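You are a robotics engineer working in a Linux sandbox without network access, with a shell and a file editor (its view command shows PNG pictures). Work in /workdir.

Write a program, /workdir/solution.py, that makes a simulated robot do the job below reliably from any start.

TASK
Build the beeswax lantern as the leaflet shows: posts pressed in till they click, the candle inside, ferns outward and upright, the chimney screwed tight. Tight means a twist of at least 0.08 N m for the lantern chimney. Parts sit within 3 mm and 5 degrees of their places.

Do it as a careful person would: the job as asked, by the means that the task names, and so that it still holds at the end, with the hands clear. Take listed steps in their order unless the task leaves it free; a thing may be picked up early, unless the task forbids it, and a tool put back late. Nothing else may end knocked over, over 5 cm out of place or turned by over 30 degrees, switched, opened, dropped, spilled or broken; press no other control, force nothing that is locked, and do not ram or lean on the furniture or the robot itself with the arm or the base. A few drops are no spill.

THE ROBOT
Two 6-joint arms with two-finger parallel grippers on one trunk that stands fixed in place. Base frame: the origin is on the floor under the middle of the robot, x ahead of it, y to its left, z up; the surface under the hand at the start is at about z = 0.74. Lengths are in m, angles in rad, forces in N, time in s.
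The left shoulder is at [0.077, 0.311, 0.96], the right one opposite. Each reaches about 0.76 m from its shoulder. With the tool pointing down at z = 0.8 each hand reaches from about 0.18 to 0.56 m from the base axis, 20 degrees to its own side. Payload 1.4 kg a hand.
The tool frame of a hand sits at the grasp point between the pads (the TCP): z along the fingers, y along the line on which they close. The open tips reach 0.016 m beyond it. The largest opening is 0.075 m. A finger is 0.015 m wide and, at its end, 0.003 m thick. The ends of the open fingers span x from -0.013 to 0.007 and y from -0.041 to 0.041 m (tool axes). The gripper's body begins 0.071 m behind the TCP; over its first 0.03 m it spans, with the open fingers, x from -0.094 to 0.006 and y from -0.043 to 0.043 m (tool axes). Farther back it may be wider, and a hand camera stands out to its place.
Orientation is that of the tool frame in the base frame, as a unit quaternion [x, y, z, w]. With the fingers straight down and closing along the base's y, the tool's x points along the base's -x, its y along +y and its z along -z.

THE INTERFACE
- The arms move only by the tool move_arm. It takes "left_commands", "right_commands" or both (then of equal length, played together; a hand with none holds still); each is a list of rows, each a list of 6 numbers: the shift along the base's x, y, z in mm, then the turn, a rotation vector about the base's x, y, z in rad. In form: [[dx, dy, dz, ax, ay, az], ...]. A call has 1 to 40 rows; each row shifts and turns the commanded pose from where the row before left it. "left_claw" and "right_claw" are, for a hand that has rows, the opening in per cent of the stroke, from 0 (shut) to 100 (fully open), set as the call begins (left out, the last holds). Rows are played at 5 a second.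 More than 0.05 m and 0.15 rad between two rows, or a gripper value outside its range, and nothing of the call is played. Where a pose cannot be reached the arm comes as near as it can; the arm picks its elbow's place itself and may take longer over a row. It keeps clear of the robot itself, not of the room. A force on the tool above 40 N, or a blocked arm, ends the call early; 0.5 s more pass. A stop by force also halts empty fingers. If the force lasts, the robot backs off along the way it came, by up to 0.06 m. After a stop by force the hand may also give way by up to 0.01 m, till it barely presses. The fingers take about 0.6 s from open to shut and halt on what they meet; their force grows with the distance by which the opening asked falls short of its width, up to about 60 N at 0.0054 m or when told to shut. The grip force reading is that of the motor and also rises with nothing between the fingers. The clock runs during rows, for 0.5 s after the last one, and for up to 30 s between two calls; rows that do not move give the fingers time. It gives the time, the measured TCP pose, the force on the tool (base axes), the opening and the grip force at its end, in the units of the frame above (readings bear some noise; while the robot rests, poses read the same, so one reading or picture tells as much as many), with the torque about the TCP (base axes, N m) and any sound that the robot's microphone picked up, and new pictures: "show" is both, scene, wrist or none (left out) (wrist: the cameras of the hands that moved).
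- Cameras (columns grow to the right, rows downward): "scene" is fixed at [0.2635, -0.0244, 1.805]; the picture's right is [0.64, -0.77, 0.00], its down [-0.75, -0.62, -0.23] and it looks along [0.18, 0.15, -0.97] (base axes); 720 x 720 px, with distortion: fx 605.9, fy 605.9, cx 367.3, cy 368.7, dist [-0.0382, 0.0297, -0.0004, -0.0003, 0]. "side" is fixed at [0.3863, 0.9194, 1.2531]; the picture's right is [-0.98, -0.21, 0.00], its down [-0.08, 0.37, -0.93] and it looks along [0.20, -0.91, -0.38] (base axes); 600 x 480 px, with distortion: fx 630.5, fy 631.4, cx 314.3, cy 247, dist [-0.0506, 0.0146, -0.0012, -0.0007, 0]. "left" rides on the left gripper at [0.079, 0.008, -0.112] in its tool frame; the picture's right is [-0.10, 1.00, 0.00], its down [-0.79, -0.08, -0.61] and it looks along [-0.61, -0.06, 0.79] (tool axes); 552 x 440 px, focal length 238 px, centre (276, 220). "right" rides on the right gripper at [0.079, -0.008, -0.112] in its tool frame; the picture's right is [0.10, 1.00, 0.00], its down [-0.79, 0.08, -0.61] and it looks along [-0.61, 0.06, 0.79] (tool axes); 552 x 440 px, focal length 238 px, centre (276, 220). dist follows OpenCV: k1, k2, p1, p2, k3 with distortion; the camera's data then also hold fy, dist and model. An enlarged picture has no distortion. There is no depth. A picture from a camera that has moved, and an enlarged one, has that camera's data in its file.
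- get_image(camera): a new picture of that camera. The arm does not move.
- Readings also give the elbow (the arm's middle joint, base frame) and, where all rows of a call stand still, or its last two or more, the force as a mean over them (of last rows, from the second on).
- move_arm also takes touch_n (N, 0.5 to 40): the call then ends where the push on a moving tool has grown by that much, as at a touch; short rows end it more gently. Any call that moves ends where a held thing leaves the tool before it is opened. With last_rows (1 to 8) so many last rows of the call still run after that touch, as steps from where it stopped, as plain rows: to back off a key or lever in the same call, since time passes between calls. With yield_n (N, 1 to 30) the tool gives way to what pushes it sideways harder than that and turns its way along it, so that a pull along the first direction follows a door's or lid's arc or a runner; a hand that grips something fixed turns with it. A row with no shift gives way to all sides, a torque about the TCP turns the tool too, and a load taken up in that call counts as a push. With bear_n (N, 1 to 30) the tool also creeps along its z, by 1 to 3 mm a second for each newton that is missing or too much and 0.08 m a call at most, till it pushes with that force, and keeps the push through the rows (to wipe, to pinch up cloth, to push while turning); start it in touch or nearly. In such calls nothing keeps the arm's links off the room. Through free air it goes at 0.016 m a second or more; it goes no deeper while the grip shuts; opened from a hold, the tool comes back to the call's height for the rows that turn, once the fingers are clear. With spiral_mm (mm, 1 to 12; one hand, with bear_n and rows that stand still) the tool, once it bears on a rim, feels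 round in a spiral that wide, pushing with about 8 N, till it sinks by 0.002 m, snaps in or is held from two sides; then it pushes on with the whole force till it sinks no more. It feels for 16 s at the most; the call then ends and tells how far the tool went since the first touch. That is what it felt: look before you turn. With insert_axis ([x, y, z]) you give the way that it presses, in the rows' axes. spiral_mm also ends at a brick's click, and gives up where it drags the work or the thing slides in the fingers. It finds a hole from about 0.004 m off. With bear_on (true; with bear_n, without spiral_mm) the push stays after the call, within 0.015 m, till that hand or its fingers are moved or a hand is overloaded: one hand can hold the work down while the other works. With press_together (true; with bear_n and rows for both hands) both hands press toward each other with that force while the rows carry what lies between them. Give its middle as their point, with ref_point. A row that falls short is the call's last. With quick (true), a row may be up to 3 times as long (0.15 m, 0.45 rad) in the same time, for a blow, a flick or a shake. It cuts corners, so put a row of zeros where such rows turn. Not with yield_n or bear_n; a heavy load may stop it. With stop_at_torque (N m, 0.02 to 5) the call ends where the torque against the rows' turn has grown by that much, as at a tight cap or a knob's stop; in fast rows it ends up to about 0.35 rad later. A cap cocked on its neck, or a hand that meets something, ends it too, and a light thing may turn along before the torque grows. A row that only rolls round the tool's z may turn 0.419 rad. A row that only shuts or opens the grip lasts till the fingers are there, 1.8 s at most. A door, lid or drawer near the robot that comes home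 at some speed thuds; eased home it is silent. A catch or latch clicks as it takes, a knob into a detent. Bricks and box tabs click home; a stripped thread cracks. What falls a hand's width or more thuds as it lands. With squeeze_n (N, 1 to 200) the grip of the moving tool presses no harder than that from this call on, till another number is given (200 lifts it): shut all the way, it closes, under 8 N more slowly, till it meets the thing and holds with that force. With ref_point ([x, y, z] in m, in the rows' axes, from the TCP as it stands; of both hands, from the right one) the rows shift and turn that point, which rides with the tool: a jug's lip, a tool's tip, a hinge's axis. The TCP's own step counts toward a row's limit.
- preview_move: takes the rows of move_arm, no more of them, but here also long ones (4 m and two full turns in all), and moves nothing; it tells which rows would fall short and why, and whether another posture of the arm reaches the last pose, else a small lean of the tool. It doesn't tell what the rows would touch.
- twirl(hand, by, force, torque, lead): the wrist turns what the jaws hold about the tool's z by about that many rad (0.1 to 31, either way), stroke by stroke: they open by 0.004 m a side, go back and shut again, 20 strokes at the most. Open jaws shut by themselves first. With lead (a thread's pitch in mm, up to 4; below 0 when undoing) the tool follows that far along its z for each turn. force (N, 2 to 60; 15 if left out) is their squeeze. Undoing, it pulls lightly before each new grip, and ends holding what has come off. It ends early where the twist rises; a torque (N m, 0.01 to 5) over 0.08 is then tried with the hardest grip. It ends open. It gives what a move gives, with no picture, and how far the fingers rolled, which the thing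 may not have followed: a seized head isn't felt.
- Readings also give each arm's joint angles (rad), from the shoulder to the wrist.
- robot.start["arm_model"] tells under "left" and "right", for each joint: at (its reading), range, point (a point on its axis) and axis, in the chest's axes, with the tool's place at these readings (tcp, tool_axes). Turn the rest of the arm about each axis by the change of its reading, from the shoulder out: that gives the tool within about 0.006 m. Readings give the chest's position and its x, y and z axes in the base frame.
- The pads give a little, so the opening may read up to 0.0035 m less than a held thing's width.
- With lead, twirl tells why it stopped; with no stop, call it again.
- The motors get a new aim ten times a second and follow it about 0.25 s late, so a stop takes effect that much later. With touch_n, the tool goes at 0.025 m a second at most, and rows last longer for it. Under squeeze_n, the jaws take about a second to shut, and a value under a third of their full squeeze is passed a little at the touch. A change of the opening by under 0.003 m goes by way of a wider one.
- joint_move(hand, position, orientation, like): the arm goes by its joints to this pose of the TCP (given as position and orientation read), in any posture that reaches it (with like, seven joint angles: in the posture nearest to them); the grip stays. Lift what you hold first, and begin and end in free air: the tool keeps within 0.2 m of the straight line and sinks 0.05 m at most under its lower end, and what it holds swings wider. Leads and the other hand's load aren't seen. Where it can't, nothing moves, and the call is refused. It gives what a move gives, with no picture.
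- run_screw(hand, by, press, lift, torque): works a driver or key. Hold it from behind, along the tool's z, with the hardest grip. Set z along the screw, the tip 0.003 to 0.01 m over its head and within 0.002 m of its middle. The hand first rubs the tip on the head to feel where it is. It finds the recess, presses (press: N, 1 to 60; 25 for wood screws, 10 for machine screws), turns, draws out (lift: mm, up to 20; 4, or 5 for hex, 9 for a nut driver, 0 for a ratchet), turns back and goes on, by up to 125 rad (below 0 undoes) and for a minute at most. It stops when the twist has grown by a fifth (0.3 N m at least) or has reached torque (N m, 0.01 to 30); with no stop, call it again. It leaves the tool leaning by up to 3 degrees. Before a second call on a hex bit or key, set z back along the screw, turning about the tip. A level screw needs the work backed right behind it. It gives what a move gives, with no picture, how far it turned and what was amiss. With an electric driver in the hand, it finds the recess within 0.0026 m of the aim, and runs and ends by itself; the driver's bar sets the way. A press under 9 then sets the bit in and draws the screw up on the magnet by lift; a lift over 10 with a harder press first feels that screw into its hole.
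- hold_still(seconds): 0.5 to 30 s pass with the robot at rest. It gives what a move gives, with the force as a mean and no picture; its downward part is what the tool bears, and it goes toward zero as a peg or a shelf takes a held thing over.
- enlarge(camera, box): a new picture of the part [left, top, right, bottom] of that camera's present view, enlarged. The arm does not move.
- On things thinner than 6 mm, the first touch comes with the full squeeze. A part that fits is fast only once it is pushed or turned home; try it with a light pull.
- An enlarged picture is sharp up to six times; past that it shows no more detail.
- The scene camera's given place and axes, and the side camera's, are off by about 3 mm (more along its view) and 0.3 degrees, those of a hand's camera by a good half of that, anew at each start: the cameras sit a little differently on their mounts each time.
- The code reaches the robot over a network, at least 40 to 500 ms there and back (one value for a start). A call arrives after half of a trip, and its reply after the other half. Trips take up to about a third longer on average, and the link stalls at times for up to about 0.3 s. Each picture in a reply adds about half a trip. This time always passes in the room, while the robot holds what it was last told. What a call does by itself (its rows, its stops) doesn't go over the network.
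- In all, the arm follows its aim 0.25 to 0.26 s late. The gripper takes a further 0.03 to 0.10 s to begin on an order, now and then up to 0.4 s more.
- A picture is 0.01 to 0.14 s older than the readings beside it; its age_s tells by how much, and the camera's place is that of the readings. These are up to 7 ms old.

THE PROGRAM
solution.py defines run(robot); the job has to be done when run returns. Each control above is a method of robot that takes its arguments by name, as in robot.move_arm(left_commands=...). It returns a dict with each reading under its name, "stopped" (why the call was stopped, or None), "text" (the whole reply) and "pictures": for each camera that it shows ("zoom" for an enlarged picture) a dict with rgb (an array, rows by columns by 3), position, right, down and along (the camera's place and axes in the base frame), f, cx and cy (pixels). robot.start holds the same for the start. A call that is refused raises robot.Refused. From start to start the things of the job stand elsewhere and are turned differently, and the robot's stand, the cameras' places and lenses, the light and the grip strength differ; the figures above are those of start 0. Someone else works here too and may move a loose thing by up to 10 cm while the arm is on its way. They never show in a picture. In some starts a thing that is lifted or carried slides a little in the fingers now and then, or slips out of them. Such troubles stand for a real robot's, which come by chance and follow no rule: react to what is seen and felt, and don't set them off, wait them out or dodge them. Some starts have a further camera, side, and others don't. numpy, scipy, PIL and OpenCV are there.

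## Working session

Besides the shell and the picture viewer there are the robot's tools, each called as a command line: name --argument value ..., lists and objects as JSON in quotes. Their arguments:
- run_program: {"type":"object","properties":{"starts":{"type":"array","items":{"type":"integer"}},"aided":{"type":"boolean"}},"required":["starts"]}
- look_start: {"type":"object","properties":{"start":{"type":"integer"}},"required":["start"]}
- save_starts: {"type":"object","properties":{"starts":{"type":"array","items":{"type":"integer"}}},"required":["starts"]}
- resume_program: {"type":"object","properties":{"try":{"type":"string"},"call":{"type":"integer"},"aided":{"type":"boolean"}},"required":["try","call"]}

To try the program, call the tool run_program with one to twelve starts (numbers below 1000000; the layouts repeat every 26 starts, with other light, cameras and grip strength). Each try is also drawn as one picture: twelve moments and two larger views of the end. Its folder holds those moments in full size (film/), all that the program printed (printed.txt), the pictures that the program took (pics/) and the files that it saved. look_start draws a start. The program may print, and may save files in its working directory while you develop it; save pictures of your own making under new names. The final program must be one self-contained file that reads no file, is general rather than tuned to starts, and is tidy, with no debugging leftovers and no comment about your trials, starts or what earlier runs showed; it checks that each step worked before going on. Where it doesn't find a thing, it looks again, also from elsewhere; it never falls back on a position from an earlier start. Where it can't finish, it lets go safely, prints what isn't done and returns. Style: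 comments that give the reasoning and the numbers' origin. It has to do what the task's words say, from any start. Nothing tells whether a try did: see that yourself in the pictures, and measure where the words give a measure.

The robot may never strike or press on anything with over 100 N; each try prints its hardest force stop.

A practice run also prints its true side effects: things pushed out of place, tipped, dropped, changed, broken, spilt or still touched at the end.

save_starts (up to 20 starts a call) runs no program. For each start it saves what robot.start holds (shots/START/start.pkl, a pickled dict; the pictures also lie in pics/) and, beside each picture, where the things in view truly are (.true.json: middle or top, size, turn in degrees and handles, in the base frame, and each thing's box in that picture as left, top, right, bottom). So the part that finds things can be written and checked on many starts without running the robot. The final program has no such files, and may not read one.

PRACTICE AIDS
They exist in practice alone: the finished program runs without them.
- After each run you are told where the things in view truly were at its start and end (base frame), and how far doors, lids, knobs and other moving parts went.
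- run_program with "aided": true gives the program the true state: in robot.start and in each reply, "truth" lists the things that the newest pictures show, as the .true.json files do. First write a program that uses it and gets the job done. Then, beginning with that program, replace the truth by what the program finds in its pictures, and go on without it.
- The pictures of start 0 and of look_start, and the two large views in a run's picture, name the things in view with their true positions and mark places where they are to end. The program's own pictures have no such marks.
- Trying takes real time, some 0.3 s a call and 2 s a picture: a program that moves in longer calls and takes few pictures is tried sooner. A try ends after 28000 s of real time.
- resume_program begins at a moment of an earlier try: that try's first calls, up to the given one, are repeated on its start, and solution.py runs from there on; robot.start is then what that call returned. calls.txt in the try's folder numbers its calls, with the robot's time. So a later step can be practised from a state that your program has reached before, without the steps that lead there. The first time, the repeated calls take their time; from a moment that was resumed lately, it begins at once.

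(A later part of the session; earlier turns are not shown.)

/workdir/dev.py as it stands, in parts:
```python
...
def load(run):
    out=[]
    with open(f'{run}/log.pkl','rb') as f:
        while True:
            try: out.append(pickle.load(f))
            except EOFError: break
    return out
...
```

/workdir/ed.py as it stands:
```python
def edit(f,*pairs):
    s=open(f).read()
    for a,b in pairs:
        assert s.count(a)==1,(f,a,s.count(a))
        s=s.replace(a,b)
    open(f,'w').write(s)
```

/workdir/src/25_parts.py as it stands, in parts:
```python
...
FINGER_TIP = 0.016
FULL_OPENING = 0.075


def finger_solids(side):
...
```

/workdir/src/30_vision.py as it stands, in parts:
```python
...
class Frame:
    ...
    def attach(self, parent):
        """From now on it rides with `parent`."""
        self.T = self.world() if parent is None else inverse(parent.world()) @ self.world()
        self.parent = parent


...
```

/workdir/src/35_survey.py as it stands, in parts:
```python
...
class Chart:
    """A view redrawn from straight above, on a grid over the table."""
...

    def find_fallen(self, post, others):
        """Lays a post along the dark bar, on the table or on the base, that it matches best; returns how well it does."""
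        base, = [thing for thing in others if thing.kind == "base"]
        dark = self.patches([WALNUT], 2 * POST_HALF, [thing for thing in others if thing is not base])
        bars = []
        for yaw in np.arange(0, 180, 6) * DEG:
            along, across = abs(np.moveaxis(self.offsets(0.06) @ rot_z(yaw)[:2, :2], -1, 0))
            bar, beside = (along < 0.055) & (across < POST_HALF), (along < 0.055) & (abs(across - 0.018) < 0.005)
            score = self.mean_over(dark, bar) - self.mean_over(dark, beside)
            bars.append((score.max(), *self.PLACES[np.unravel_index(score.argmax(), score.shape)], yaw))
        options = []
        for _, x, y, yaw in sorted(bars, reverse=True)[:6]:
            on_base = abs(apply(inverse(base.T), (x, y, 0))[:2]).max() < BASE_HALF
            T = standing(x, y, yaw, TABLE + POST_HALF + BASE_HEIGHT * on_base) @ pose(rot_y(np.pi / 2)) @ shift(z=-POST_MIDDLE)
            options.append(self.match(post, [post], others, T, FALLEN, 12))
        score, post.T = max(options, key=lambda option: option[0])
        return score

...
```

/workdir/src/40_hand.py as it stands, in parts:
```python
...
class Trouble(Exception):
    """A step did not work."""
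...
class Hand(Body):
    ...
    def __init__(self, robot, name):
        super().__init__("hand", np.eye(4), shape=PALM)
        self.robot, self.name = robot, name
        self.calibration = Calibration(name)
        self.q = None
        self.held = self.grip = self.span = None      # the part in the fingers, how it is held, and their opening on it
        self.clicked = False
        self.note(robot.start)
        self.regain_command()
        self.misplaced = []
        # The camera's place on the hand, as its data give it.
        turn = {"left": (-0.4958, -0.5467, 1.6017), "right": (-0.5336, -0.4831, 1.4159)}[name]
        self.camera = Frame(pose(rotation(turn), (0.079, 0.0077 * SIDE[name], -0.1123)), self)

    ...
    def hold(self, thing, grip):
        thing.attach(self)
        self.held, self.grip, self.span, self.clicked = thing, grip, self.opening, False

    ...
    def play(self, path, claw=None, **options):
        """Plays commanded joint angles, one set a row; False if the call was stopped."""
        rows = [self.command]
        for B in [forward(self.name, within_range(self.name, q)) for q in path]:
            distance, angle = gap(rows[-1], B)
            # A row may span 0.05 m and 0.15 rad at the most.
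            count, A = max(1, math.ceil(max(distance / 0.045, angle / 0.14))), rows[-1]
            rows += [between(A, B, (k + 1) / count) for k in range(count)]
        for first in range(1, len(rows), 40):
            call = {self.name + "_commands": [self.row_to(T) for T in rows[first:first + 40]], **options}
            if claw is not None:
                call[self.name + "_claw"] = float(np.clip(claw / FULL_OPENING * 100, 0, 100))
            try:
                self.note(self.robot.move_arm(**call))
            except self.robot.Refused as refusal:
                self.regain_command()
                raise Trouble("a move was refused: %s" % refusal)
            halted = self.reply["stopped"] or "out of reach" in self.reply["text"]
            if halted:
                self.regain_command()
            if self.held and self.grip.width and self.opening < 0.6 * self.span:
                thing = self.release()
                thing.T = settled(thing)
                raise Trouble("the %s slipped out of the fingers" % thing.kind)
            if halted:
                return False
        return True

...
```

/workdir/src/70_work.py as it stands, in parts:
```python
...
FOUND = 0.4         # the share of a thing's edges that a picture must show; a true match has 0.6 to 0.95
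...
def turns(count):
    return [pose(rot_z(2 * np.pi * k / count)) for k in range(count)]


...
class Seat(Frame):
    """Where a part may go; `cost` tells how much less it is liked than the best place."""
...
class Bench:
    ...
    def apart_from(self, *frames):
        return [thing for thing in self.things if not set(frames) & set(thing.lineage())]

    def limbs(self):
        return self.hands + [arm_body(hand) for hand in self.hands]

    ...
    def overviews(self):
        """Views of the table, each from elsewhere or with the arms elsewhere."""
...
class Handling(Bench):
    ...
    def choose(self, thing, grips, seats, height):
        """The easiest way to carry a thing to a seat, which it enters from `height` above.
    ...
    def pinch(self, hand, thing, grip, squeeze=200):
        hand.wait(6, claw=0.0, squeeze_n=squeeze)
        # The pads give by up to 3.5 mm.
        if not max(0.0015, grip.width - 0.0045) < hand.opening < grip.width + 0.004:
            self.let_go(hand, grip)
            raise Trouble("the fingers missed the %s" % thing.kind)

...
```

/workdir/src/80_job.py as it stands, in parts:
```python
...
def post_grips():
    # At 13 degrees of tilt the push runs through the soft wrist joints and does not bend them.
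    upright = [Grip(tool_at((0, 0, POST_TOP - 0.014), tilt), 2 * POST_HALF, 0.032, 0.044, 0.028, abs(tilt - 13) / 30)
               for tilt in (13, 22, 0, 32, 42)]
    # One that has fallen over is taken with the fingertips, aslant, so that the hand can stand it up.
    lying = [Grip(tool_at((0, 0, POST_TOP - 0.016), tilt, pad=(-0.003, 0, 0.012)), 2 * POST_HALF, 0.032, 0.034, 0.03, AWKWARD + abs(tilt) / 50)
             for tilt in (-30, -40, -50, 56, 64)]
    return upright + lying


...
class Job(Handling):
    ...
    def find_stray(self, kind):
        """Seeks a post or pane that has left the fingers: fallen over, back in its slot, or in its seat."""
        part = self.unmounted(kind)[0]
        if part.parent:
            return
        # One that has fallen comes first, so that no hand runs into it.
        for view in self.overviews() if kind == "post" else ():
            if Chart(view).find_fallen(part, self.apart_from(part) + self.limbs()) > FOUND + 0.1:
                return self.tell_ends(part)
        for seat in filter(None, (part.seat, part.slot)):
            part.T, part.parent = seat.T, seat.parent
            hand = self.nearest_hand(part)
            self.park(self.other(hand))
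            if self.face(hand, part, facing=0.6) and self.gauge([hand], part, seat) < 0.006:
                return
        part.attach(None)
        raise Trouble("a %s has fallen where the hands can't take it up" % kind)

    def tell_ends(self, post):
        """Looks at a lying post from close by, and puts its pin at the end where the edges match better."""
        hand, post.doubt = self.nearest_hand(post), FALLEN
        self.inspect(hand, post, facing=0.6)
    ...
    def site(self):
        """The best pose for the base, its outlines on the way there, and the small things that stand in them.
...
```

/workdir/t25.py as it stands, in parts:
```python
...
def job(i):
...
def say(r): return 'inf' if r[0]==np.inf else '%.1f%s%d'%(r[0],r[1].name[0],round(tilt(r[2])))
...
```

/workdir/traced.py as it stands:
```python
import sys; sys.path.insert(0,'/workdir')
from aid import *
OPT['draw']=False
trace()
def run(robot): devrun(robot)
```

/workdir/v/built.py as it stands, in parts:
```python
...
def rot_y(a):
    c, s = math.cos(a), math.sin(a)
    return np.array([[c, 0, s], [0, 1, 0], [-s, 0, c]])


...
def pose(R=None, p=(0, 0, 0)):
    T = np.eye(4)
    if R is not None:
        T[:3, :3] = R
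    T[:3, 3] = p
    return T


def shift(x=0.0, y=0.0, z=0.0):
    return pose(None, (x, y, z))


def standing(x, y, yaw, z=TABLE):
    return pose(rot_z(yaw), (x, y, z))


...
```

run_program --starts '[33,34,38,40,41,49,35,29]'

```text
start 33: the program ran to its end; ended at 545 s after 180 calls; force stops 0; side effects: none; picture: runs/035_start33/film.png
truly, at the start (base frame, m): lantern base middle [0.407, -0.05, 0.753], turned -140.0 degrees; votive candle middle [0.489, -0.485, 0.765], turned 82.0 degrees; beeswax pane middle [0.415, -0.369, 0.8], turned -92.0 degrees; beeswax pane middle [0.455, -0.37, 0.8], turned -92.0 degrees; beeswax pane middle [0.495, -0.372, 0.8], turned -92.0 degrees; beeswax pane middle [0.535, -0.374, 0.8], turned -92.0 degrees; lantern roof middle [0.585, 0.275, 0.755], turned -83.0 degrees; lantern post middle [0.386, 0.283, 0.814], turned -105.0 degrees; lantern post middle [0.374, 0.237, 0.814], turned -105.0 degrees; lantern post middle [0.361, 0.19, 0.814], turned -105.0 degrees; lantern post middle [0.349, 0.144, 0.814], turned -105.0 degrees; lantern chimney middle [0.394, -0.198, 0.762], turned 166.0 degrees; post holder middle [0.367, 0.213, 0.75], turned -105.0 degrees; pane holder middle [0.475, -0.371, 0.753], turned -92.0 degrees; roof rest middle [0.515, 0.231, 0.746], turned -58.0 degrees; leaflet middle [0.686, -0.08, 0.873], turned -99.0 degrees
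truly, at the end (base frame, m): lantern base middle [0.31, -0.046, 0.753], turned -175.0 degrees; votive candle middle [0.489, -0.485, 0.765], turned 82.0 degrees; beeswax pane middle [0.415, -0.369, 0.8], turned -92.0 degrees; beeswax pane middle [0.455, -0.37, 0.8], turned -92.0 degrees; beeswax pane middle [0.495, -0.372, 0.8], turned -92.0 degrees; beeswax pane middle [0.535, -0.374, 0.8], turned -92.0 degrees; lantern roof middle [0.585, 0.275, 0.755], turned -83.0 degrees; lantern post middle [0.359, 0.122, 0.803], turned -133.0 degrees; lantern post middle [0.373, 0.237, 0.814], turned -105.0 degrees; lantern post middle [0.361, 0.19, 0.814], turned -105.0 degrees; lantern post middle [0.337, 0.147, 0.815], turned -105.0 degrees; lantern chimney middle [0.394, -0.198, 0.762], turned 166.0 degrees; pane holder middle [0.475, -0.371, 0.753], turned -92.0 degrees; post holder middle [0.367, 0.214, 0.75], turned -105.0 degrees; roof rest middle [0.515, 0.231, 0.746], turned -58.0 degrees
GAVE UP mount_post a post has fallen where the hands can't take it up

start 34: the program ran to its end; ended at 227 s after 116 calls; force stops 0; side effects: none; picture: runs/035_start34/film.png
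truly, at the start (base frame, m): lantern base middle [0.467, -0.053, 0.753], turned -2.0 degrees; votive candle middle [0.641, -0.199, 0.765], turned 143.0 degrees; beeswax pane middle [0.337, -0.333, 0.8], turned -72.0 degrees; beeswax pane middle [0.375, -0.32, 0.8], turned -72.0 degrees; beeswax pane middle [0.413, -0.307, 0.8], turned -72.0 degrees; beeswax pane middle [0.45, -0.295, 0.8], turned -72.0 degrees; lantern roof middle [0.722, 0.289, 0.756], turned -148.0 degrees; lantern post middle [0.498, 0.284, 0.814], turned -120.0 degrees; lantern post middle [0.475, 0.243, 0.814], turned -120.0 degrees; lantern post middle [0.451, 0.201, 0.814], turned -120.0 degrees; lantern post middle [0.427, 0.159, 0.814], turned -120.0 degrees; lantern chimney middle [0.487, 0.444, 0.762], turned -97.0 degrees; pane holder middle [0.394, -0.314, 0.753], turned -72.0 degrees; post holder middle [0.463, 0.222, 0.75], turned -120.0 degrees
truly, at the end (base frame, m): lantern base middle [0.312, -0.051, 0.753], turned 1.0 degrees; votive candle middle [0.641, -0.199, 0.765], turned 143.0 degrees; beeswax pane middle [0.337, -0.333, 0.8], turned -72.0 degrees; beeswax pane middle [0.375, -0.32, 0.8], turned -72.0 degrees; beeswax pane middle [0.413, -0.307, 0.8], turned -72.0 degrees; beeswax pane middle [0.45, -0.295, 0.8], turned -72.0 degrees; lantern roof middle [0.722, 0.289, 0.756], turned -148.0 degrees; lantern post middle [0.365, -0.102, 0.82], turned -179.0 degrees; lantern post middle [0.474, 0.243, 0.814], turned -119.0 degrees; lantern post middle [0.451, 0.201, 0.814], turned -119.0 degrees; lantern post middle [0.427, 0.159, 0.814], turned -119.0 degrees; lantern chimney middle [0.487, 0.444, 0.762], turned -97.0 degrees; pane holder middle [0.394, -0.314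, 0.753], turned -72.0 degrees; post holder middle [0.462, 0.222, 0.75], turned -119.0 degrees
ALL DONE 114

start 38: the program ran to its end; ended at 195 s after 69 calls; force stops 0; side effects: none; picture: runs/035_start38/film.png
truly, at the start (base frame, m): lantern base middle [0.408, -0.083, 0.753], turned -29.0 degrees; votive candle middle [0.58, -0.238, 0.765], turned 155.0 degrees; beeswax pane middle [0.444, -0.376, 0.8], turned -116.0 degrees; beeswax pane middle [0.48, -0.393, 0.8], turned -116.0 degrees; beeswax pane middle [0.516, -0.41, 0.8], turned -116.0 degrees; beeswax pane middle [0.552, -0.428, 0.8], turned -116.0 degrees; lantern roof middle [0.669, 0.356, 0.754], turned 74.0 degrees; lantern post middle [0.406, 0.253, 0.814], turned -96.0 degrees; lantern post middle [0.4, 0.205, 0.814], turned -96.0 degrees; lantern post middle [0.395, 0.157, 0.814], turned -96.0 degrees; lantern post middle [0.39, 0.11, 0.814], turned -96.0 degrees; lantern chimney middle [0.592, -0.123, 0.762], turned -157.0 degrees; pane holder middle [0.498, -0.402, 0.753], turned -116.0 degrees; post holder middle [0.398, 0.181, 0.75], turned -96.0 degrees
truly, at the end (base frame, m): lantern base middle [0.314, -0.04, 0.753], turned -2.0 degrees; votive candle middle [0.58, -0.238, 0.765], turned 155.0 degrees; beeswax pane middle [0.444, -0.376, 0.8], turned -116.0 degrees; beeswax pane middle [0.48, -0.393, 0.8], turned -116.0 degrees; beeswax pane middle [0.516, -0.41, 0.8], turned -116.0 degrees; beeswax pane middle [0.552, -0.428, 0.8], turned -116.0 degrees; lantern roof middle [0.669, 0.356, 0.754], turned 74.0 degrees; lantern post middle [0.364, -0.094, 0.82], turned 178.0 degrees; lantern post middle [0.4, 0.205, 0.814], turned -96.0 degrees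; lantern post middle [0.395, 0.158, 0.814], turned -96.0 degrees; lantern post middle [0.39, 0.11, 0.814], turned -96.0 degrees; lantern chimney middle [0.592, -0.123, 0.762], turned -157.0 degrees; pane holder middle [0.498, -0.402, 0.753], turned -116.0 degrees; post holder middle [0.397, 0.181, 0.75], turned -96.0 degrees
ALL DONE 67

start 40: the program ran to its end; ended at 343 s after 131 calls; force stops 0; side effects: none; picture: runs/035_start40/film.png
truly, at the start (base frame, m): lantern base middle [0.559, -0.164, 0.753], turned 161.0 degrees; votive candle middle [0.475, -0.006, 0.765], turned -8.0 degrees; beeswax pane middle [0.389, -0.362, 0.8], turned -78.0 degrees; beeswax pane middle [0.428, -0.353, 0.8], turned -78.0 degrees; beeswax pane middle [0.467, -0.345, 0.8], turned -78.0 degrees; beeswax pane middle [0.506, -0.336, 0.8], turned -78.0 degrees; lantern roof middle [0.693, 0.33, 0.756], turned 108.0 degrees; lantern post middle [0.409, 0.323, 0.814], turned -91.0 degrees; lantern post middle [0.408, 0.275, 0.814], turned -91.0 degrees; lantern post middle [0.407, 0.227, 0.814], turned -91.0 degrees; lantern post middle [0.406, 0.179, 0.814], turned -91.0 degrees; lantern chimney middle [0.533, 0.147, 0.762], turned 152.0 degrees; post holder middle [0.408, 0.251, 0.75], turned -91.0 degrees; pane holder middle [0.448, -0.349, 0.753], turned -78.0 degrees; roof rest middle [0.631, 0.322, 0.746], turned -125.0 degrees
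truly, at the end (base frame, m): lantern base middle [0.309, -0.053, 0.753], turned 178.0 degrees; votive candle middle [0.475, -0.006, 0.765], turned -8.0 degrees; beeswax pane middle [0.389, -0.362, 0.8], turned -78.0 degrees; beeswax pane middle [0.428, -0.353, 0.8], turned -78.0 degrees; beeswax pane middle [0.467, -0.345, 0.8], turned -78.0 degrees; beeswax pane middle [0.506, -0.336, 0.8], turned -78.0 degrees; lantern roof middle [0.693, 0.33, 0.756], turned 108.0 degrees; lantern post middle [0.359, -0.107, 0.82], turned 177.0 degrees; lantern post middle [0.406, 0.275, 0.814], turned -90.0 degrees; lantern post middle [0.406, 0.227, 0.814], turned -90.0 degrees; lantern post middle [0.406, 0.179, 0.814], turned -90.0 degrees; lantern chimney middle [0.533, 0.147, 0.762], turned 152.0 degrees; pane holder middle [0.448, -0.349, 0.753], turned -78.0 degrees; post holder middle [0.406, 0.251, 0.75], turned -90.0 degrees
ALL DONE 128

start 41: the program ran to its end; ended at 159 s after 57 calls; force stops 0; side effects: none; picture: runs/035_start41/film.png
truly, at the start (base frame, m): lantern base middle [0.475, 0.046, 0.753], turned -95.0 degrees; votive candle middle [0.635, -0.167, 0.765], turned 87.0 degrees; beeswax pane middle [0.385, -0.269, 0.8], turned -96.0 degrees; beeswax pane middle [0.425, -0.273, 0.8], turned -96.0 degrees; beeswax pane middle [0.465, -0.277, 0.8], turned -96.0 degrees; beeswax pane middle [0.505, -0.281, 0.8], turned -96.0 degrees; lantern roof middle [0.56, 0.427, 0.757], turned -48.0 degrees; lantern post middle [0.342, 0.398, 0.814], turned -68.0 degrees; lantern post middle [0.361, 0.353, 0.814], turned -68.0 degrees; lantern post middle [0.379, 0.309, 0.814], turned -68.0 degrees; lantern post middle [0.397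, 0.264, 0.814], turned -68.0 degrees; lantern chimney middle [0.306, 0.102, 0.762], turned 15.0 degrees; post holder middle [0.37, 0.331, 0.75], turned -68.0 degrees; pane holder middle [0.445, -0.275, 0.753], turned -96.0 degrees; roof rest middle [0.562, 0.371, 0.746], turned -82.0 degrees
truly, at the end (base frame, m): lantern base middle [0.475, 0.046, 0.753], turned -95.0 degrees; votive candle middle [0.635, -0.167, 0.765], turned 87.0 degrees; beeswax pane middle [0.385, -0.268, 0.8], turned -96.0 degrees; beeswax pane middle [0.425, -0.273, 0.8], turned -96.0 degrees; beeswax pane middle [0.465, -0.277, 0.8], turned -96.0 degrees; beeswax pane middle [0.505, -0.281, 0.8], turned -96.0 degrees; lantern roof middle [0.56, 0.427, 0.757], turned -48.0 degrees; lantern post middle [0.342, 0.398, 0.814], turned -68.0 degrees; lantern post middle [0.361, 0.353, 0.814], turned -68.0 degrees; lantern post middle [0.379, 0.309, 0.814], turned -68.0 degrees; lantern post middle [0.397, 0.264, 0.814], turned -68.0 degrees; lantern chimney middle [0.306, 0.102, 0.762], turned 15.0 degrees; post holder middle [0.37, 0.331, 0.75], turned -68.0 degrees; pane holder middle [0.445, -0.275, 0.753], turned -96.0 degrees; roof rest middle [0.562, 0.371, 0.746], turned -82.0 degrees
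RECOVERED

start 49: the program ran to its end; ended at 230 s after 103 calls; force stops 0; side effects: none; picture: runs/035_start49/film.png
truly, at the start (base frame, m): lantern base middle [0.448, 0.025, 0.753], turned 69.0 degrees; votive candle middle [0.555, -0.112, 0.765], turned -155.0 degrees; beeswax pane middle [0.396, -0.318, 0.8], turned -61.0 degrees; beeswax pane middle [0.431, -0.299, 0.8], turned -61.0 degrees; beeswax pane middle [0.466, -0.279, 0.8], turned -61.0 degrees; beeswax pane middle [0.501, -0.26, 0.8], turned -61.0 degrees; lantern roof middle [0.545, 0.272, 0.753], turned -76.0 degrees; lantern post middle [0.351, 0.36, 0.814], turned -85.0 degrees; lantern post middle [0.355, 0.312, 0.814], turned -85.0 degrees; lantern post middle [0.359, 0.264, 0.814], turned -85.0 degrees; lantern post middle [0.363, 0.216, 0.814], turned -85.0 degrees; lantern chimney middle [0.348, 0.438, 0.762], turned 138.0 degrees; post holder middle [0.357, 0.288, 0.75], turned -85.0 degrees; pane holder middle [0.448, -0.289, 0.753], turned -61.0 degrees; roof rest middle [0.558, 0.375, 0.746], turned -85.0 degrees
truly, at the end (base frame, m): lantern base middle [0.312, -0.03, 0.753], turned 84.0 degrees; votive candle middle [0.312, -0.031, 0.785], turned -122.0 degrees; beeswax pane middle [0.396, -0.318, 0.8], turned -61.0 degrees; beeswax pane middle [0.431, -0.299, 0.8], turned -61.0 degrees; beeswax pane middle [0.466, -0.279, 0.8], turned -61.0 degrees; beeswax pane middle [0.501, -0.26, 0.8], turned -61.0 degrees; lantern roof middle [0.545, 0.272, 0.753], turned -76.0 degrees; lantern post middle [0.351, 0.36, 0.814], turned -85.0 degrees; lantern post middle [0.355, 0.312, 0.814], turned -85.0 degrees; lantern post middle [0.359, 0.264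, 0.814], turned -85.0 degrees; lantern post middle [0.363, 0.216, 0.814], turned -85.0 degrees; lantern chimney middle [0.348, 0.438, 0.762], turned 138.0 degrees; post holder middle [0.357, 0.288, 0.75], turned -85.0 degrees; pane holder middle [0.448, -0.289, 0.753], turned -61.0 degrees; roof rest middle [0.558, 0.375, 0.746], turned -85.0 degrees
ALL DONE 100

start 35: the program ran to its end; ended at 242 s after 95 calls; force stops 0; side effects: none; picture: runs/035_start35/film.png
truly, at the start (base frame, m): lantern base middle [0.513, -0.006, 0.753], turned 5.0 degrees; votive candle middle [0.455, 0.126, 0.765], turned 105.0 degrees; beeswax pane middle [0.412, -0.292, 0.8], turned -110.0 degrees; beeswax pane middle [0.45, -0.305, 0.8], turned -110.0 degrees; beeswax pane middle [0.487, -0.319, 0.8], turned -110.0 degrees; beeswax pane middle [0.525, -0.332, 0.8], turned -110.0 degrees; lantern roof middle [0.529, 0.474, 0.753], turned 134.0 degrees; lantern post middle [0.364, 0.227, 0.814], turned -129.0 degrees; lantern post middle [0.334, 0.189, 0.814], turned -129.0 degrees; lantern post middle [0.304, 0.152, 0.814], turned -129.0 degrees; lantern post middle [0.274, 0.115, 0.814], turned -129.0 degrees; lantern chimney middle [0.226, 0.356, 0.762], turned -62.0 degrees; post holder middle [0.319, 0.171, 0.75], turned -129.0 degrees; pane holder middle [0.469, -0.312, 0.753], turned -110.0 degrees; roof rest middle [0.553, 0.355, 0.746], turned -90.0 degrees
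truly, at the end (base frame, m): lantern base middle [0.328, -0.048, 0.753], turned -1.0 degrees; votive candle middle [0.455, 0.126, 0.765], turned 105.0 degrees; beeswax pane middle [0.412, -0.292, 0.8], turned -110.0 degrees; beeswax pane middle [0.45, -0.305, 0.8], turned -110.0 degrees; beeswax pane middle [0.487, -0.319, 0.8], turned -110.0 degrees; beeswax pane middle [0.525, -0.332, 0.8], turned -110.0 degrees; lantern roof middle [0.529, 0.474, 0.753], turned 134.0 degrees; lantern post middle [0.334, 0.484, 0.749], turned -21.0 degrees; lantern post middle [0.334, 0.19, 0.814], turned -129.0 degrees; lantern post middle [0.304, 0.152, 0.814], turned -129.0 degrees; lantern post middle [0.274, 0.115, 0.814], turned -129.0 degrees; lantern chimney middle [0.226, 0.356, 0.762], turned -62.0 degrees; pane holder middle [0.469, -0.312, 0.753], turned -110.0 degrees; post holder middle [0.319, 0.171, 0.75], turned -129.0 degrees; roof rest middle [0.553, 0.355, 0.746], turned -90.0 degrees
GAVE UP mount_post the post can't be brought to its place

start 29: the program ran to its end; ended at 250 s after 32 calls; force stops 0; side effects: none; picture: runs/035_start29/film.png
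truly, at the start (base frame, m): lantern base middle [0.477, 0.062, 0.753], turned -127.0 degrees; votive candle middle [0.671, -0.281, 0.765], turned 153.0 degrees; beeswax pane middle [0.377, -0.24, 0.8], turned -103.0 degrees; beeswax pane middle [0.416, -0.249, 0.8], turned -103.0 degrees; beeswax pane middle [0.455, -0.258, 0.8], turned -103.0 degrees; beeswax pane middle [0.494, -0.266, 0.8], turned -103.0 degrees; lantern roof middle [0.544, 0.489, 0.746], turned -166.0 degrees; lantern post middle [0.364, 0.372, 0.814], turned -89.0 degrees; lantern post middle [0.365, 0.324, 0.814], turned -89.0 degrees; lantern post middle [0.365, 0.276, 0.814], turned -89.0 degrees; lantern post middle [0.366, 0.228, 0.814], turned -89.0 degrees; lantern chimney middle [0.57, 0.248, 0.762], turned -116.0 degrees; pane holder middle [0.435, -0.253, 0.753], turned -103.0 degrees; post holder middle [0.365, 0.3, 0.75], turned -89.0 degrees
truly, at the end (base frame, m): lantern base middle [0.477, 0.062, 0.753], turned -127.0 degrees; votive candle middle [0.671, -0.281, 0.765], turned 153.0 degrees; beeswax pane middle [0.377, -0.24, 0.8], turned -103.0 degrees; beeswax pane middle [0.416, -0.249, 0.8], turned -103.0 degrees; beeswax pane middle [0.455, -0.258, 0.8], turned -103.0 degrees; beeswax pane middle [0.494, -0.266, 0.8], turned -103.0 degrees; lantern roof middle [0.544, 0.489, 0.746], turned -166.0 degrees; lantern post middle [0.364, 0.372, 0.814], turned -89.0 degrees; lantern post middle [0.365, 0.324, 0.814], turned -89.0 degrees; lantern post middle [0.365, 0.276, 0.814], turned -89.0 degrees; lantern post middle [0.366, 0.228, 0.814], turned -89.0 degrees; lantern chimney middle [0.57, 0.248, 0.762], turned -116.0 degrees; post holder middle [0.365, 0.3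, 0.75], turned -89.0 degrees; pane holder middle [0.435, -0.253, 0.753], turned -103.0 degrees
GAVE UP mount_pane the pane holder is out of reach
```

```bash
cd /workdir; for s in 33 35 29 49 34 38 40 41; do echo "== $s"; grep -E "^ {0,6}(> |!!|INDUCED|GAVE|ALL|FIND|MATCH post )" runs/035_start$s/out.txt | grep -vE "travel|withdraw|> look\(|vantage|face" | awk '/INDUCED|induced/{p=1} p' | head -32 | cut -c1-120; done
```

```text
== 33
INDUCED DROP [375. 113. 783.]
      !! TROUBLE the post slipped out of the fingers
    !! TROUBLE the post slipped out of the fingers
  > survey() #49
    MATCH post holder 0.8 [368 213 740] -105
  > mount_post() #51
    > find_stray(post) #51
      MATCH post 0.17 [ 508 -537  748] 91
      MATCH post 0.17 [ 530 -534  749] 94
      MATCH post 0.25 [ 542 -432  748] 176
      MATCH post 0.19 [ 516 -539  749] 79
      MATCH post 0.44 [ 264 -127  748] 5
      MATCH post 0.29 [ 268 -131  749] 11
      MATCH post 0.23 [494 618 754] 0
      MATCH post 0.21 [503 617 753] 6
      MATCH post 0.22 [619 614 751] 174
      MATCH post 0.19 [519 601 754] 10
      MATCH post 0.24 [578 597 756] 176
      MATCH post 0.36 [898  -9 748] 84
      MATCH post 0.18 [ 511 -539  749] 93
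      MATCH post 0.16 [ 530 -534  749] 93
      MATCH post 0.22 [ 542 -432  748] 176
      MATCH post 0.15 [ 509 -534  749] 84
      MATCH post 0.15 [ 409 -430  748] 1
      MATCH post 0.33 [ 243 -137  776] 96
      MATCH post 0.22 [476 615 751] -1
      MATCH post 0.18 [502 617 753] 6
      MATCH post 0.2 [606 617 752] 175
      MATCH post 0.45 [ 874 -651  752] 126
      MATCH post 0.21 [512 598 755] 8
      MATCH post 0.38 [ 873 -668  750] 132
      MATCH post 0.24 [ 247 -110  749] 95
== 35
INDUCED DROP [359.  85. 782.]
      !! TROUBLE the post slipped out of the fingers
    !! TROUBLE the post slipped out of the fingers
  > survey() #56
    MATCH post holder 0.89 [308 177 740] -129
  > mount_post() #58
    > find_stray(post) #58
      MATCH post 0.48 [183 513 753] 104
      MATCH post 0.55 [186 508 752] 106
      MATCH post 0.18 [ 327 -590  749] -1
      MATCH post 0.16 [ 325 -594  750] 4
      MATCH post 0.38 [166 523 753] 95
      MATCH post 0.59 [184 521 753] 107
      > tell_ends(post) #59
      !! TROUBLE the post is not where it was
    !! TROUBLE the post is not where it was
  > survey() #62
    MATCH post holder 0.88 [308 177 740] -129
  > mount_post() #64
    > find_stray(post) #64
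      MATCH post 0.66 [267 457 749] 31
      MATCH post 0.64 [268 455 752] 32
      MATCH post 0.65 [266 458 747] 29
      MATCH post 0.43 [269 452 753] 37
      MATCH post 0.49 [265 461 746] 22
      MATCH post 0.19 [237 407 749] 46
      > tell_ends(post) #65
    > bring_base() #70
    > mount(post,.,0.012,(0.0006,0.0006,0.0015,0.012,0.012,0.02),(4,7,10,14,18)) #70
      > fetch(post,.,.,0.04) #70
      !! TROUBLE the post can't be brought to its place
    !! TROUBLE the post can't be brought to its place
== 29
== 49
INDUCED DROP [ 430. -124.  797.]
      !! TROUBLE the candle slipped out of the fingers
    !! TROUBLE the candle slipped out of the fingers
  > survey() #64
    MATCH post holder 0.74 [356 278 740] -85
  > mount_candle() #66
    > mount(candle,.,0.006,(0.0006,0.0006,0.0015,0.015,0.015,0.05),(3)) #66
      > fetch(candle,.,.,0.086) #66
      > insert(right,.,0.006,(0.0006,0.0006,0.0015,0.015,0.015,0.05),0.08) #77
      > press(right,.,3) #92
      > let_go(right,grip(tilt 18)) #93
      > is_home(right,candle,.) #96
ALL DONE
> clear_hands() #100
== 34
INDUCED DROP [503. 290. 773.]
      > press(left,.,4) #106
      > let_go(left,grip(tilt 22)) #107
      > is_home(left,post,.) #110
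ALL DONE
> clear_hands() #114
== 38
INDUCED DROP [362. -92. 794.]
      > let_go(left,grip(tilt 13)) #60
      > is_home(left,post,.) #63
ALL DONE
> clear_hands() #67
== 40
      !! TROUBLE induced
    !! TROUBLE induced
  > survey() #65
    MATCH post holder 0.88 [408 254 740] -91
    FIND chimney 0.49 [537 153 740] -90
  > mount_post() #67
    > find_stray(post) #67
    > bring_base() #67
    > mount(post,.,0.012,(0.0006,0.0006,0.0015,0.012,0.012,0.02),(4,7,10,14,18)) #67
      > fetch(post,.,.,0.04) #67
      > insert(left,.,0.012,(0.0006,0.0006,0.0015,0.012,0.012,0.02),0.028) #67
      !! TROUBLE induced
    !! TROUBLE induced
  > survey() #67
    MATCH post holder 0.88 [408 254 740] -91
    FIND chimney 0.5 [537 153 740] -90
  > put_down(left) #68
    > insert(left,.,0.012,(0.0008,0.0006,0.0015,0.02,0.02,0.015),0.028) #68
      > sight(left,.,0.012) #71
      > sight(left,.,0.012) #77
      > sink(left,.) #84
    > let_go(left,grip(tilt 22)) #85
  > mount_post() #88
    > find_stray(post) #88
    > bring_base() #88
    > mount(post,.,0.012,(0.0006,0.0006,0.0015,0.012,0.012,0.02),(4,7,10,14,18)) #88
      > fetch(post,.,.,0.04) #88
      > insert(left,.,0.012,(0.0006,0.0006,0.0015,0.012,0.012,0.02),0.028) #101
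      > press(left,.,4) #120
      > let_go(left,grip(tilt 22)) #121
      > is_home(left,post,.) #124
ALL DONE
== 41
INDUCED DROP [ 387. -266.  776.]
> clear_hands() #34
  > put_down(right) #35
    > insert(right,.,0.02,(0.0008,0.0006,0.0015,0.02,0.02,0.015),0.028) #35
      > sight(right,.,0.02) #37
      > sight(right,.,0.02) #44
      > sink(right,.) #50
    > let_go(right,grip(tilt 32)) #52
```

View /workdir/runs/035_start33/film.png

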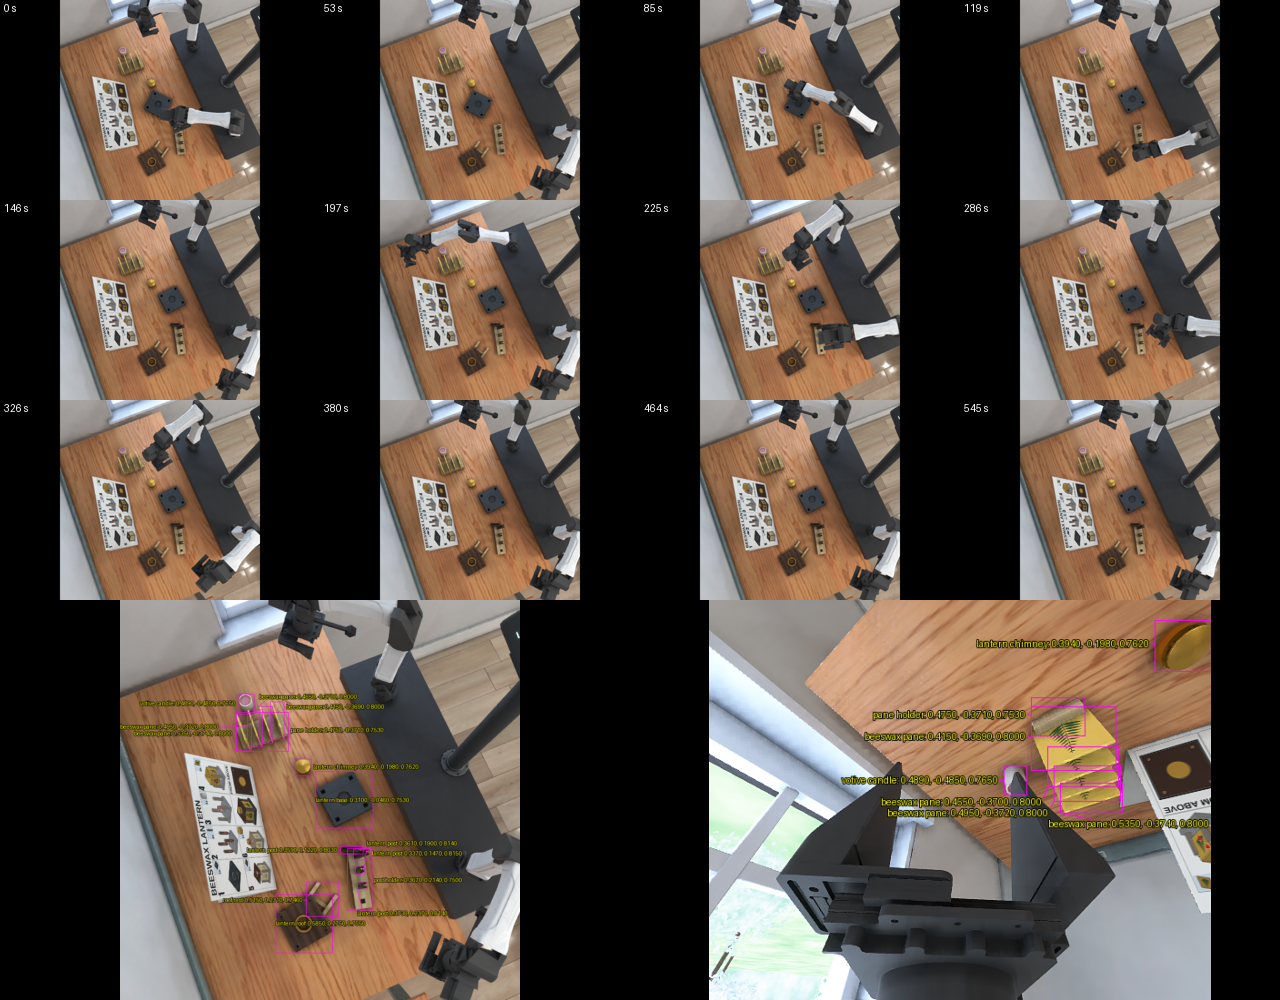

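```bash
cd /workdir; for s in 33 35 34 41 49; do echo == $s; grep -A3 "INDUCED" runs/035_start$s/out.txt | cut -c1-200; done; grep -A2 "> pinch" runs/035_start41/out.txt | cut -c1-160
cat > t37.py <<'EOF'
from t25 import *
j=job(7); j.base.T=j.site()[0]; post=j.all('post')[0]
socket=shift(SOCKET_AT,-SOCKET_AT,BASE_HEIGHT-TENON)
seats=[Seat(socket@t,j.base) for t in turns(4)]
for x,y in ((0.3,0.1),(0.42,0.08),(0.45,-0.05),(0.28,0.35),(0.45,0.33)):
    out=''
    for yaw in range(0,360,30):
        post.parent=None; post.T=standing(x,y,yaw*DEG,TABLE+POST_HALF)@pose(rot_y(np.pi/2))@shift(z=-POST_MIDDLE)
        out+=' %7s'%say(j.choose(post,GRIPS['post'],seats,0.04))
    print(x,y,out,flush=True)
EOF
timeout 500 python3 t37.py
```

```text
== 33
INDUCED DROP [375. 113. 783.]
        #47 l claw 0.029 [375.1 112.6 888.5] lag [ 1 -6 -9 10  8  7] F [0.2 0.2 0.7] w 0.0294 0.0 
        !! TROUBLE the post slipped out of the fingers
      !! TROUBLE the post slipped out of the fingers
== 35
INDUCED DROP [359.  85. 782.]
        #54 l claw 0.029 [359.2  84.  889.1] lag [-6 -7 -2  2  0 -2] F [-0.6 -0.1  0.4] w 0.0294 0.0 
        !! TROUBLE the post slipped out of the fingers
      !! TROUBLE the post slipped out of the fingers
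== 34
INDUCED DROP [503. 290. 773.]
        #48 l claw 0.029 [502.6 291.1 882.1] lag [ 2 14  5  1 -3  1] F [-0.4 -0.2 -0.5] w 0.0294 0.0 
        #49 l claw 0.000 [502.6 291.1 882.1] lag [ 2 14  5  1 -3  1] F [0.7 0.6 0.1] w 0.017 50.3 
        > travel(left,[368 -94 902]) #49
== 41
INDUCED DROP [ 387. -266.  776.]
        #33 r claw 0.016 [ 389.4 -265.7  869.9] lag [ 1  7  8 -3 -2 -1] F [ 0.1 -0.9 -1.5] w 0.0158 0.0 
        #34 r claw 0.000 [ 389.8 -265.7  870.1] lag [ 1  7  7 -3 -2 -1] F [ 0.2  0.4 -0.5] w 0.0041 49.7 
Traceback (most recent call last):
== 49
INDUCED DROP [ 430. -124.  797.]
        #63 r claw 0.055 [ 423.8 -125.8  846.5] lag [ 0 -9  4  5  3  3] F [-0.7 -0.6  1.4] w 0.055 0.0 
        !! TROUBLE the candle slipped out of the fingers
      !! TROUBLE the candle slipped out of the fingers
          > pinch(right,pane,grip(tilt 32)) #30
            #31 r claw 0.000 [ 390.1 -265.6  837.6] lag [ 3 -5 -2  5 13  0] F [-0.4  0.8 -0.3] w 0.0037 49.7 
          #32 r  [ 388.2 -265.6  867.8] lag [-1 11 12 -5 -2 -1] F [ 0.2  0.3 -1.4] w 0.0037 50.4 
0.3 0.1      inf     inf     inf     inf     inf     inf     inf     inf     inf     inf     inf  3.8r64
0.42 0.08      inf     inf  3.4l64     inf     inf     inf     inf     inf     inf     inf  3.3r56     inf
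0.45 -0.05      inf     inf  3.6l56     inf  3.8r64     inf     inf     inf     inf     inf     inf     inf
0.28 0.35   3.2l56  3.2l56  3.1l56  3.2l56  3.2l56     inf     inf     inf     inf  3.2l56     inf     inf
0.45 0.33      inf     inf  5.8l64  3.2l56  3.3l56     inf     inf     inf     inf  3.5l64  3.9l64     inf
```

```bash
cd /workdir; python3 - <<'EOF'
from dev import *
for s,n,h in ((33,48,'left'),(35,55,'left'),(49,64,'right')):
    L=load('runs/035_start%d'%s)
    for e in L[n:n+8]:
        if h+'_gripper_width' in e[3]: print(s,e[0],e[1],e[3][h+'_gripper_width'],e[3][h+'_grip_force'],e[3]['stopped'],[l for l in e[3]['text'].split('\n') if l.startswith('heard')])
EOF
```

```text
33 48 move_arm 0.0003 42.1 None []
33 49 move_arm 0.0003 42.2 None []
33 50 move_arm 0.0003 41.9 None []
33 54 move_arm 0.0003 41.8 None []
33 55 move_arm 0.0003 42.2 None []
35 55 move_arm 0.0042 54.3 None []
35 56 move_arm 0.0042 54.2 None []
35 57 move_arm 0.0042 54.4 None []
35 60 move_arm 0.0749 0.1 None ['heard: thud']
49 64 move_arm 0.0001 41.0 None []
49 65 move_arm 0.0001 40.7 None []
49 67 move_arm 0.0581 0.0 None []
49 70 move_arm 0.0581 0.1 None []
```

```bash
cd /workdir; python3 - <<'EOF'
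from ed import edit
edit('src/40_hand.py',
("""        self.held = self.grip = self.span = None      # the part in the fingers, how it is held, and their opening on it
""","""        self.held = self.grip = None        # the part in the fingers, and how it is held
"""),
("self.held, self.grip, self.span, self.clicked = thing, grip, self.opening, False","self.held, self.grip, self.clicked = thing, grip, False"),
("self.opening < 0.6 * self.span:","self.opening < EMPTY:"))
edit('src/25_parts.py',("FULL_OPENING = 0.075\n","FULL_OPENING = 0.075\nEMPTY = 0.0015      # shut fingers read less than this; on a pane or a post's pin they read 0.004\n"))
edit('src/70_work.py',("max(0.0015, grip.width - 0.0045)","max(EMPTY, grip.width - 0.0045)"))
edit('src/80_job.py',
("for tilt in (-30, -40, -50, 56, 64)]","for tilt in (48, 56, 64)]"),
("AWKWARD + abs(tilt) / 50)","AWKWARD + tilt / 50)"),
('''        """Seeks a post or pane that has left the fingers: fallen over, back in its slot, or in its seat."""
''','''        """Seeks a post or pane that has left the fingers: back in its slot, in its seat, or fallen over."""
'''),
('''        # One that has fallen comes first, so that no hand runs into it.
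        for view in self.overviews() if kind == "post" else ():
            if Chart(view).find_fallen(part, self.apart_from(part) + self.limbs()) > FOUND + 0.1:
                return self.tell_ends(part)
        for seat in filter(None, (part.seat, part.slot)):
''','''        for seat in filter(None, (part.slot, part.seat)):
'''),
('''        part.attach(None)
        raise Trouble("a %s has fallen where''','''        part.attach(None)
        for view in self.overviews() if kind == "post" else ():
            if Chart(view).find_fallen(part, self.apart_from(part) + self.limbs(), self.front_edge) > FOUND + 0.1:
                with contextlib.suppress(Trouble):
                    return self.tell_ends(part)
        raise Trouble("a %s has fallen where'''))
edit('src/35_survey.py',
("def find_fallen(self, post, others):","def find_fallen(self, post, others, front_edge):"),
("""        bars = []
""","""        dark *= (self.PLACES[..., 0] > front_edge) & (abs(self.PLACES[..., 1]) < 0.55)
        bars = []
"""))
EOF
grep -n "\.span" src/*.py aid.py; ./build.sh /tmp/b.py; cp traced.py solution.py; python3 -c "
for s in (244,253,254,236,237,239,242,243,246,248,249,251): print(s,s%26,end='; ')"
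```

```text
  2329  13934 114362 /tmp/b.py
244 10; 253 19; 254 20; 236 2; 237 3; 239 5; 242 8; 243 9; 246 12; 248 14; 249 15; 251 17; 
```

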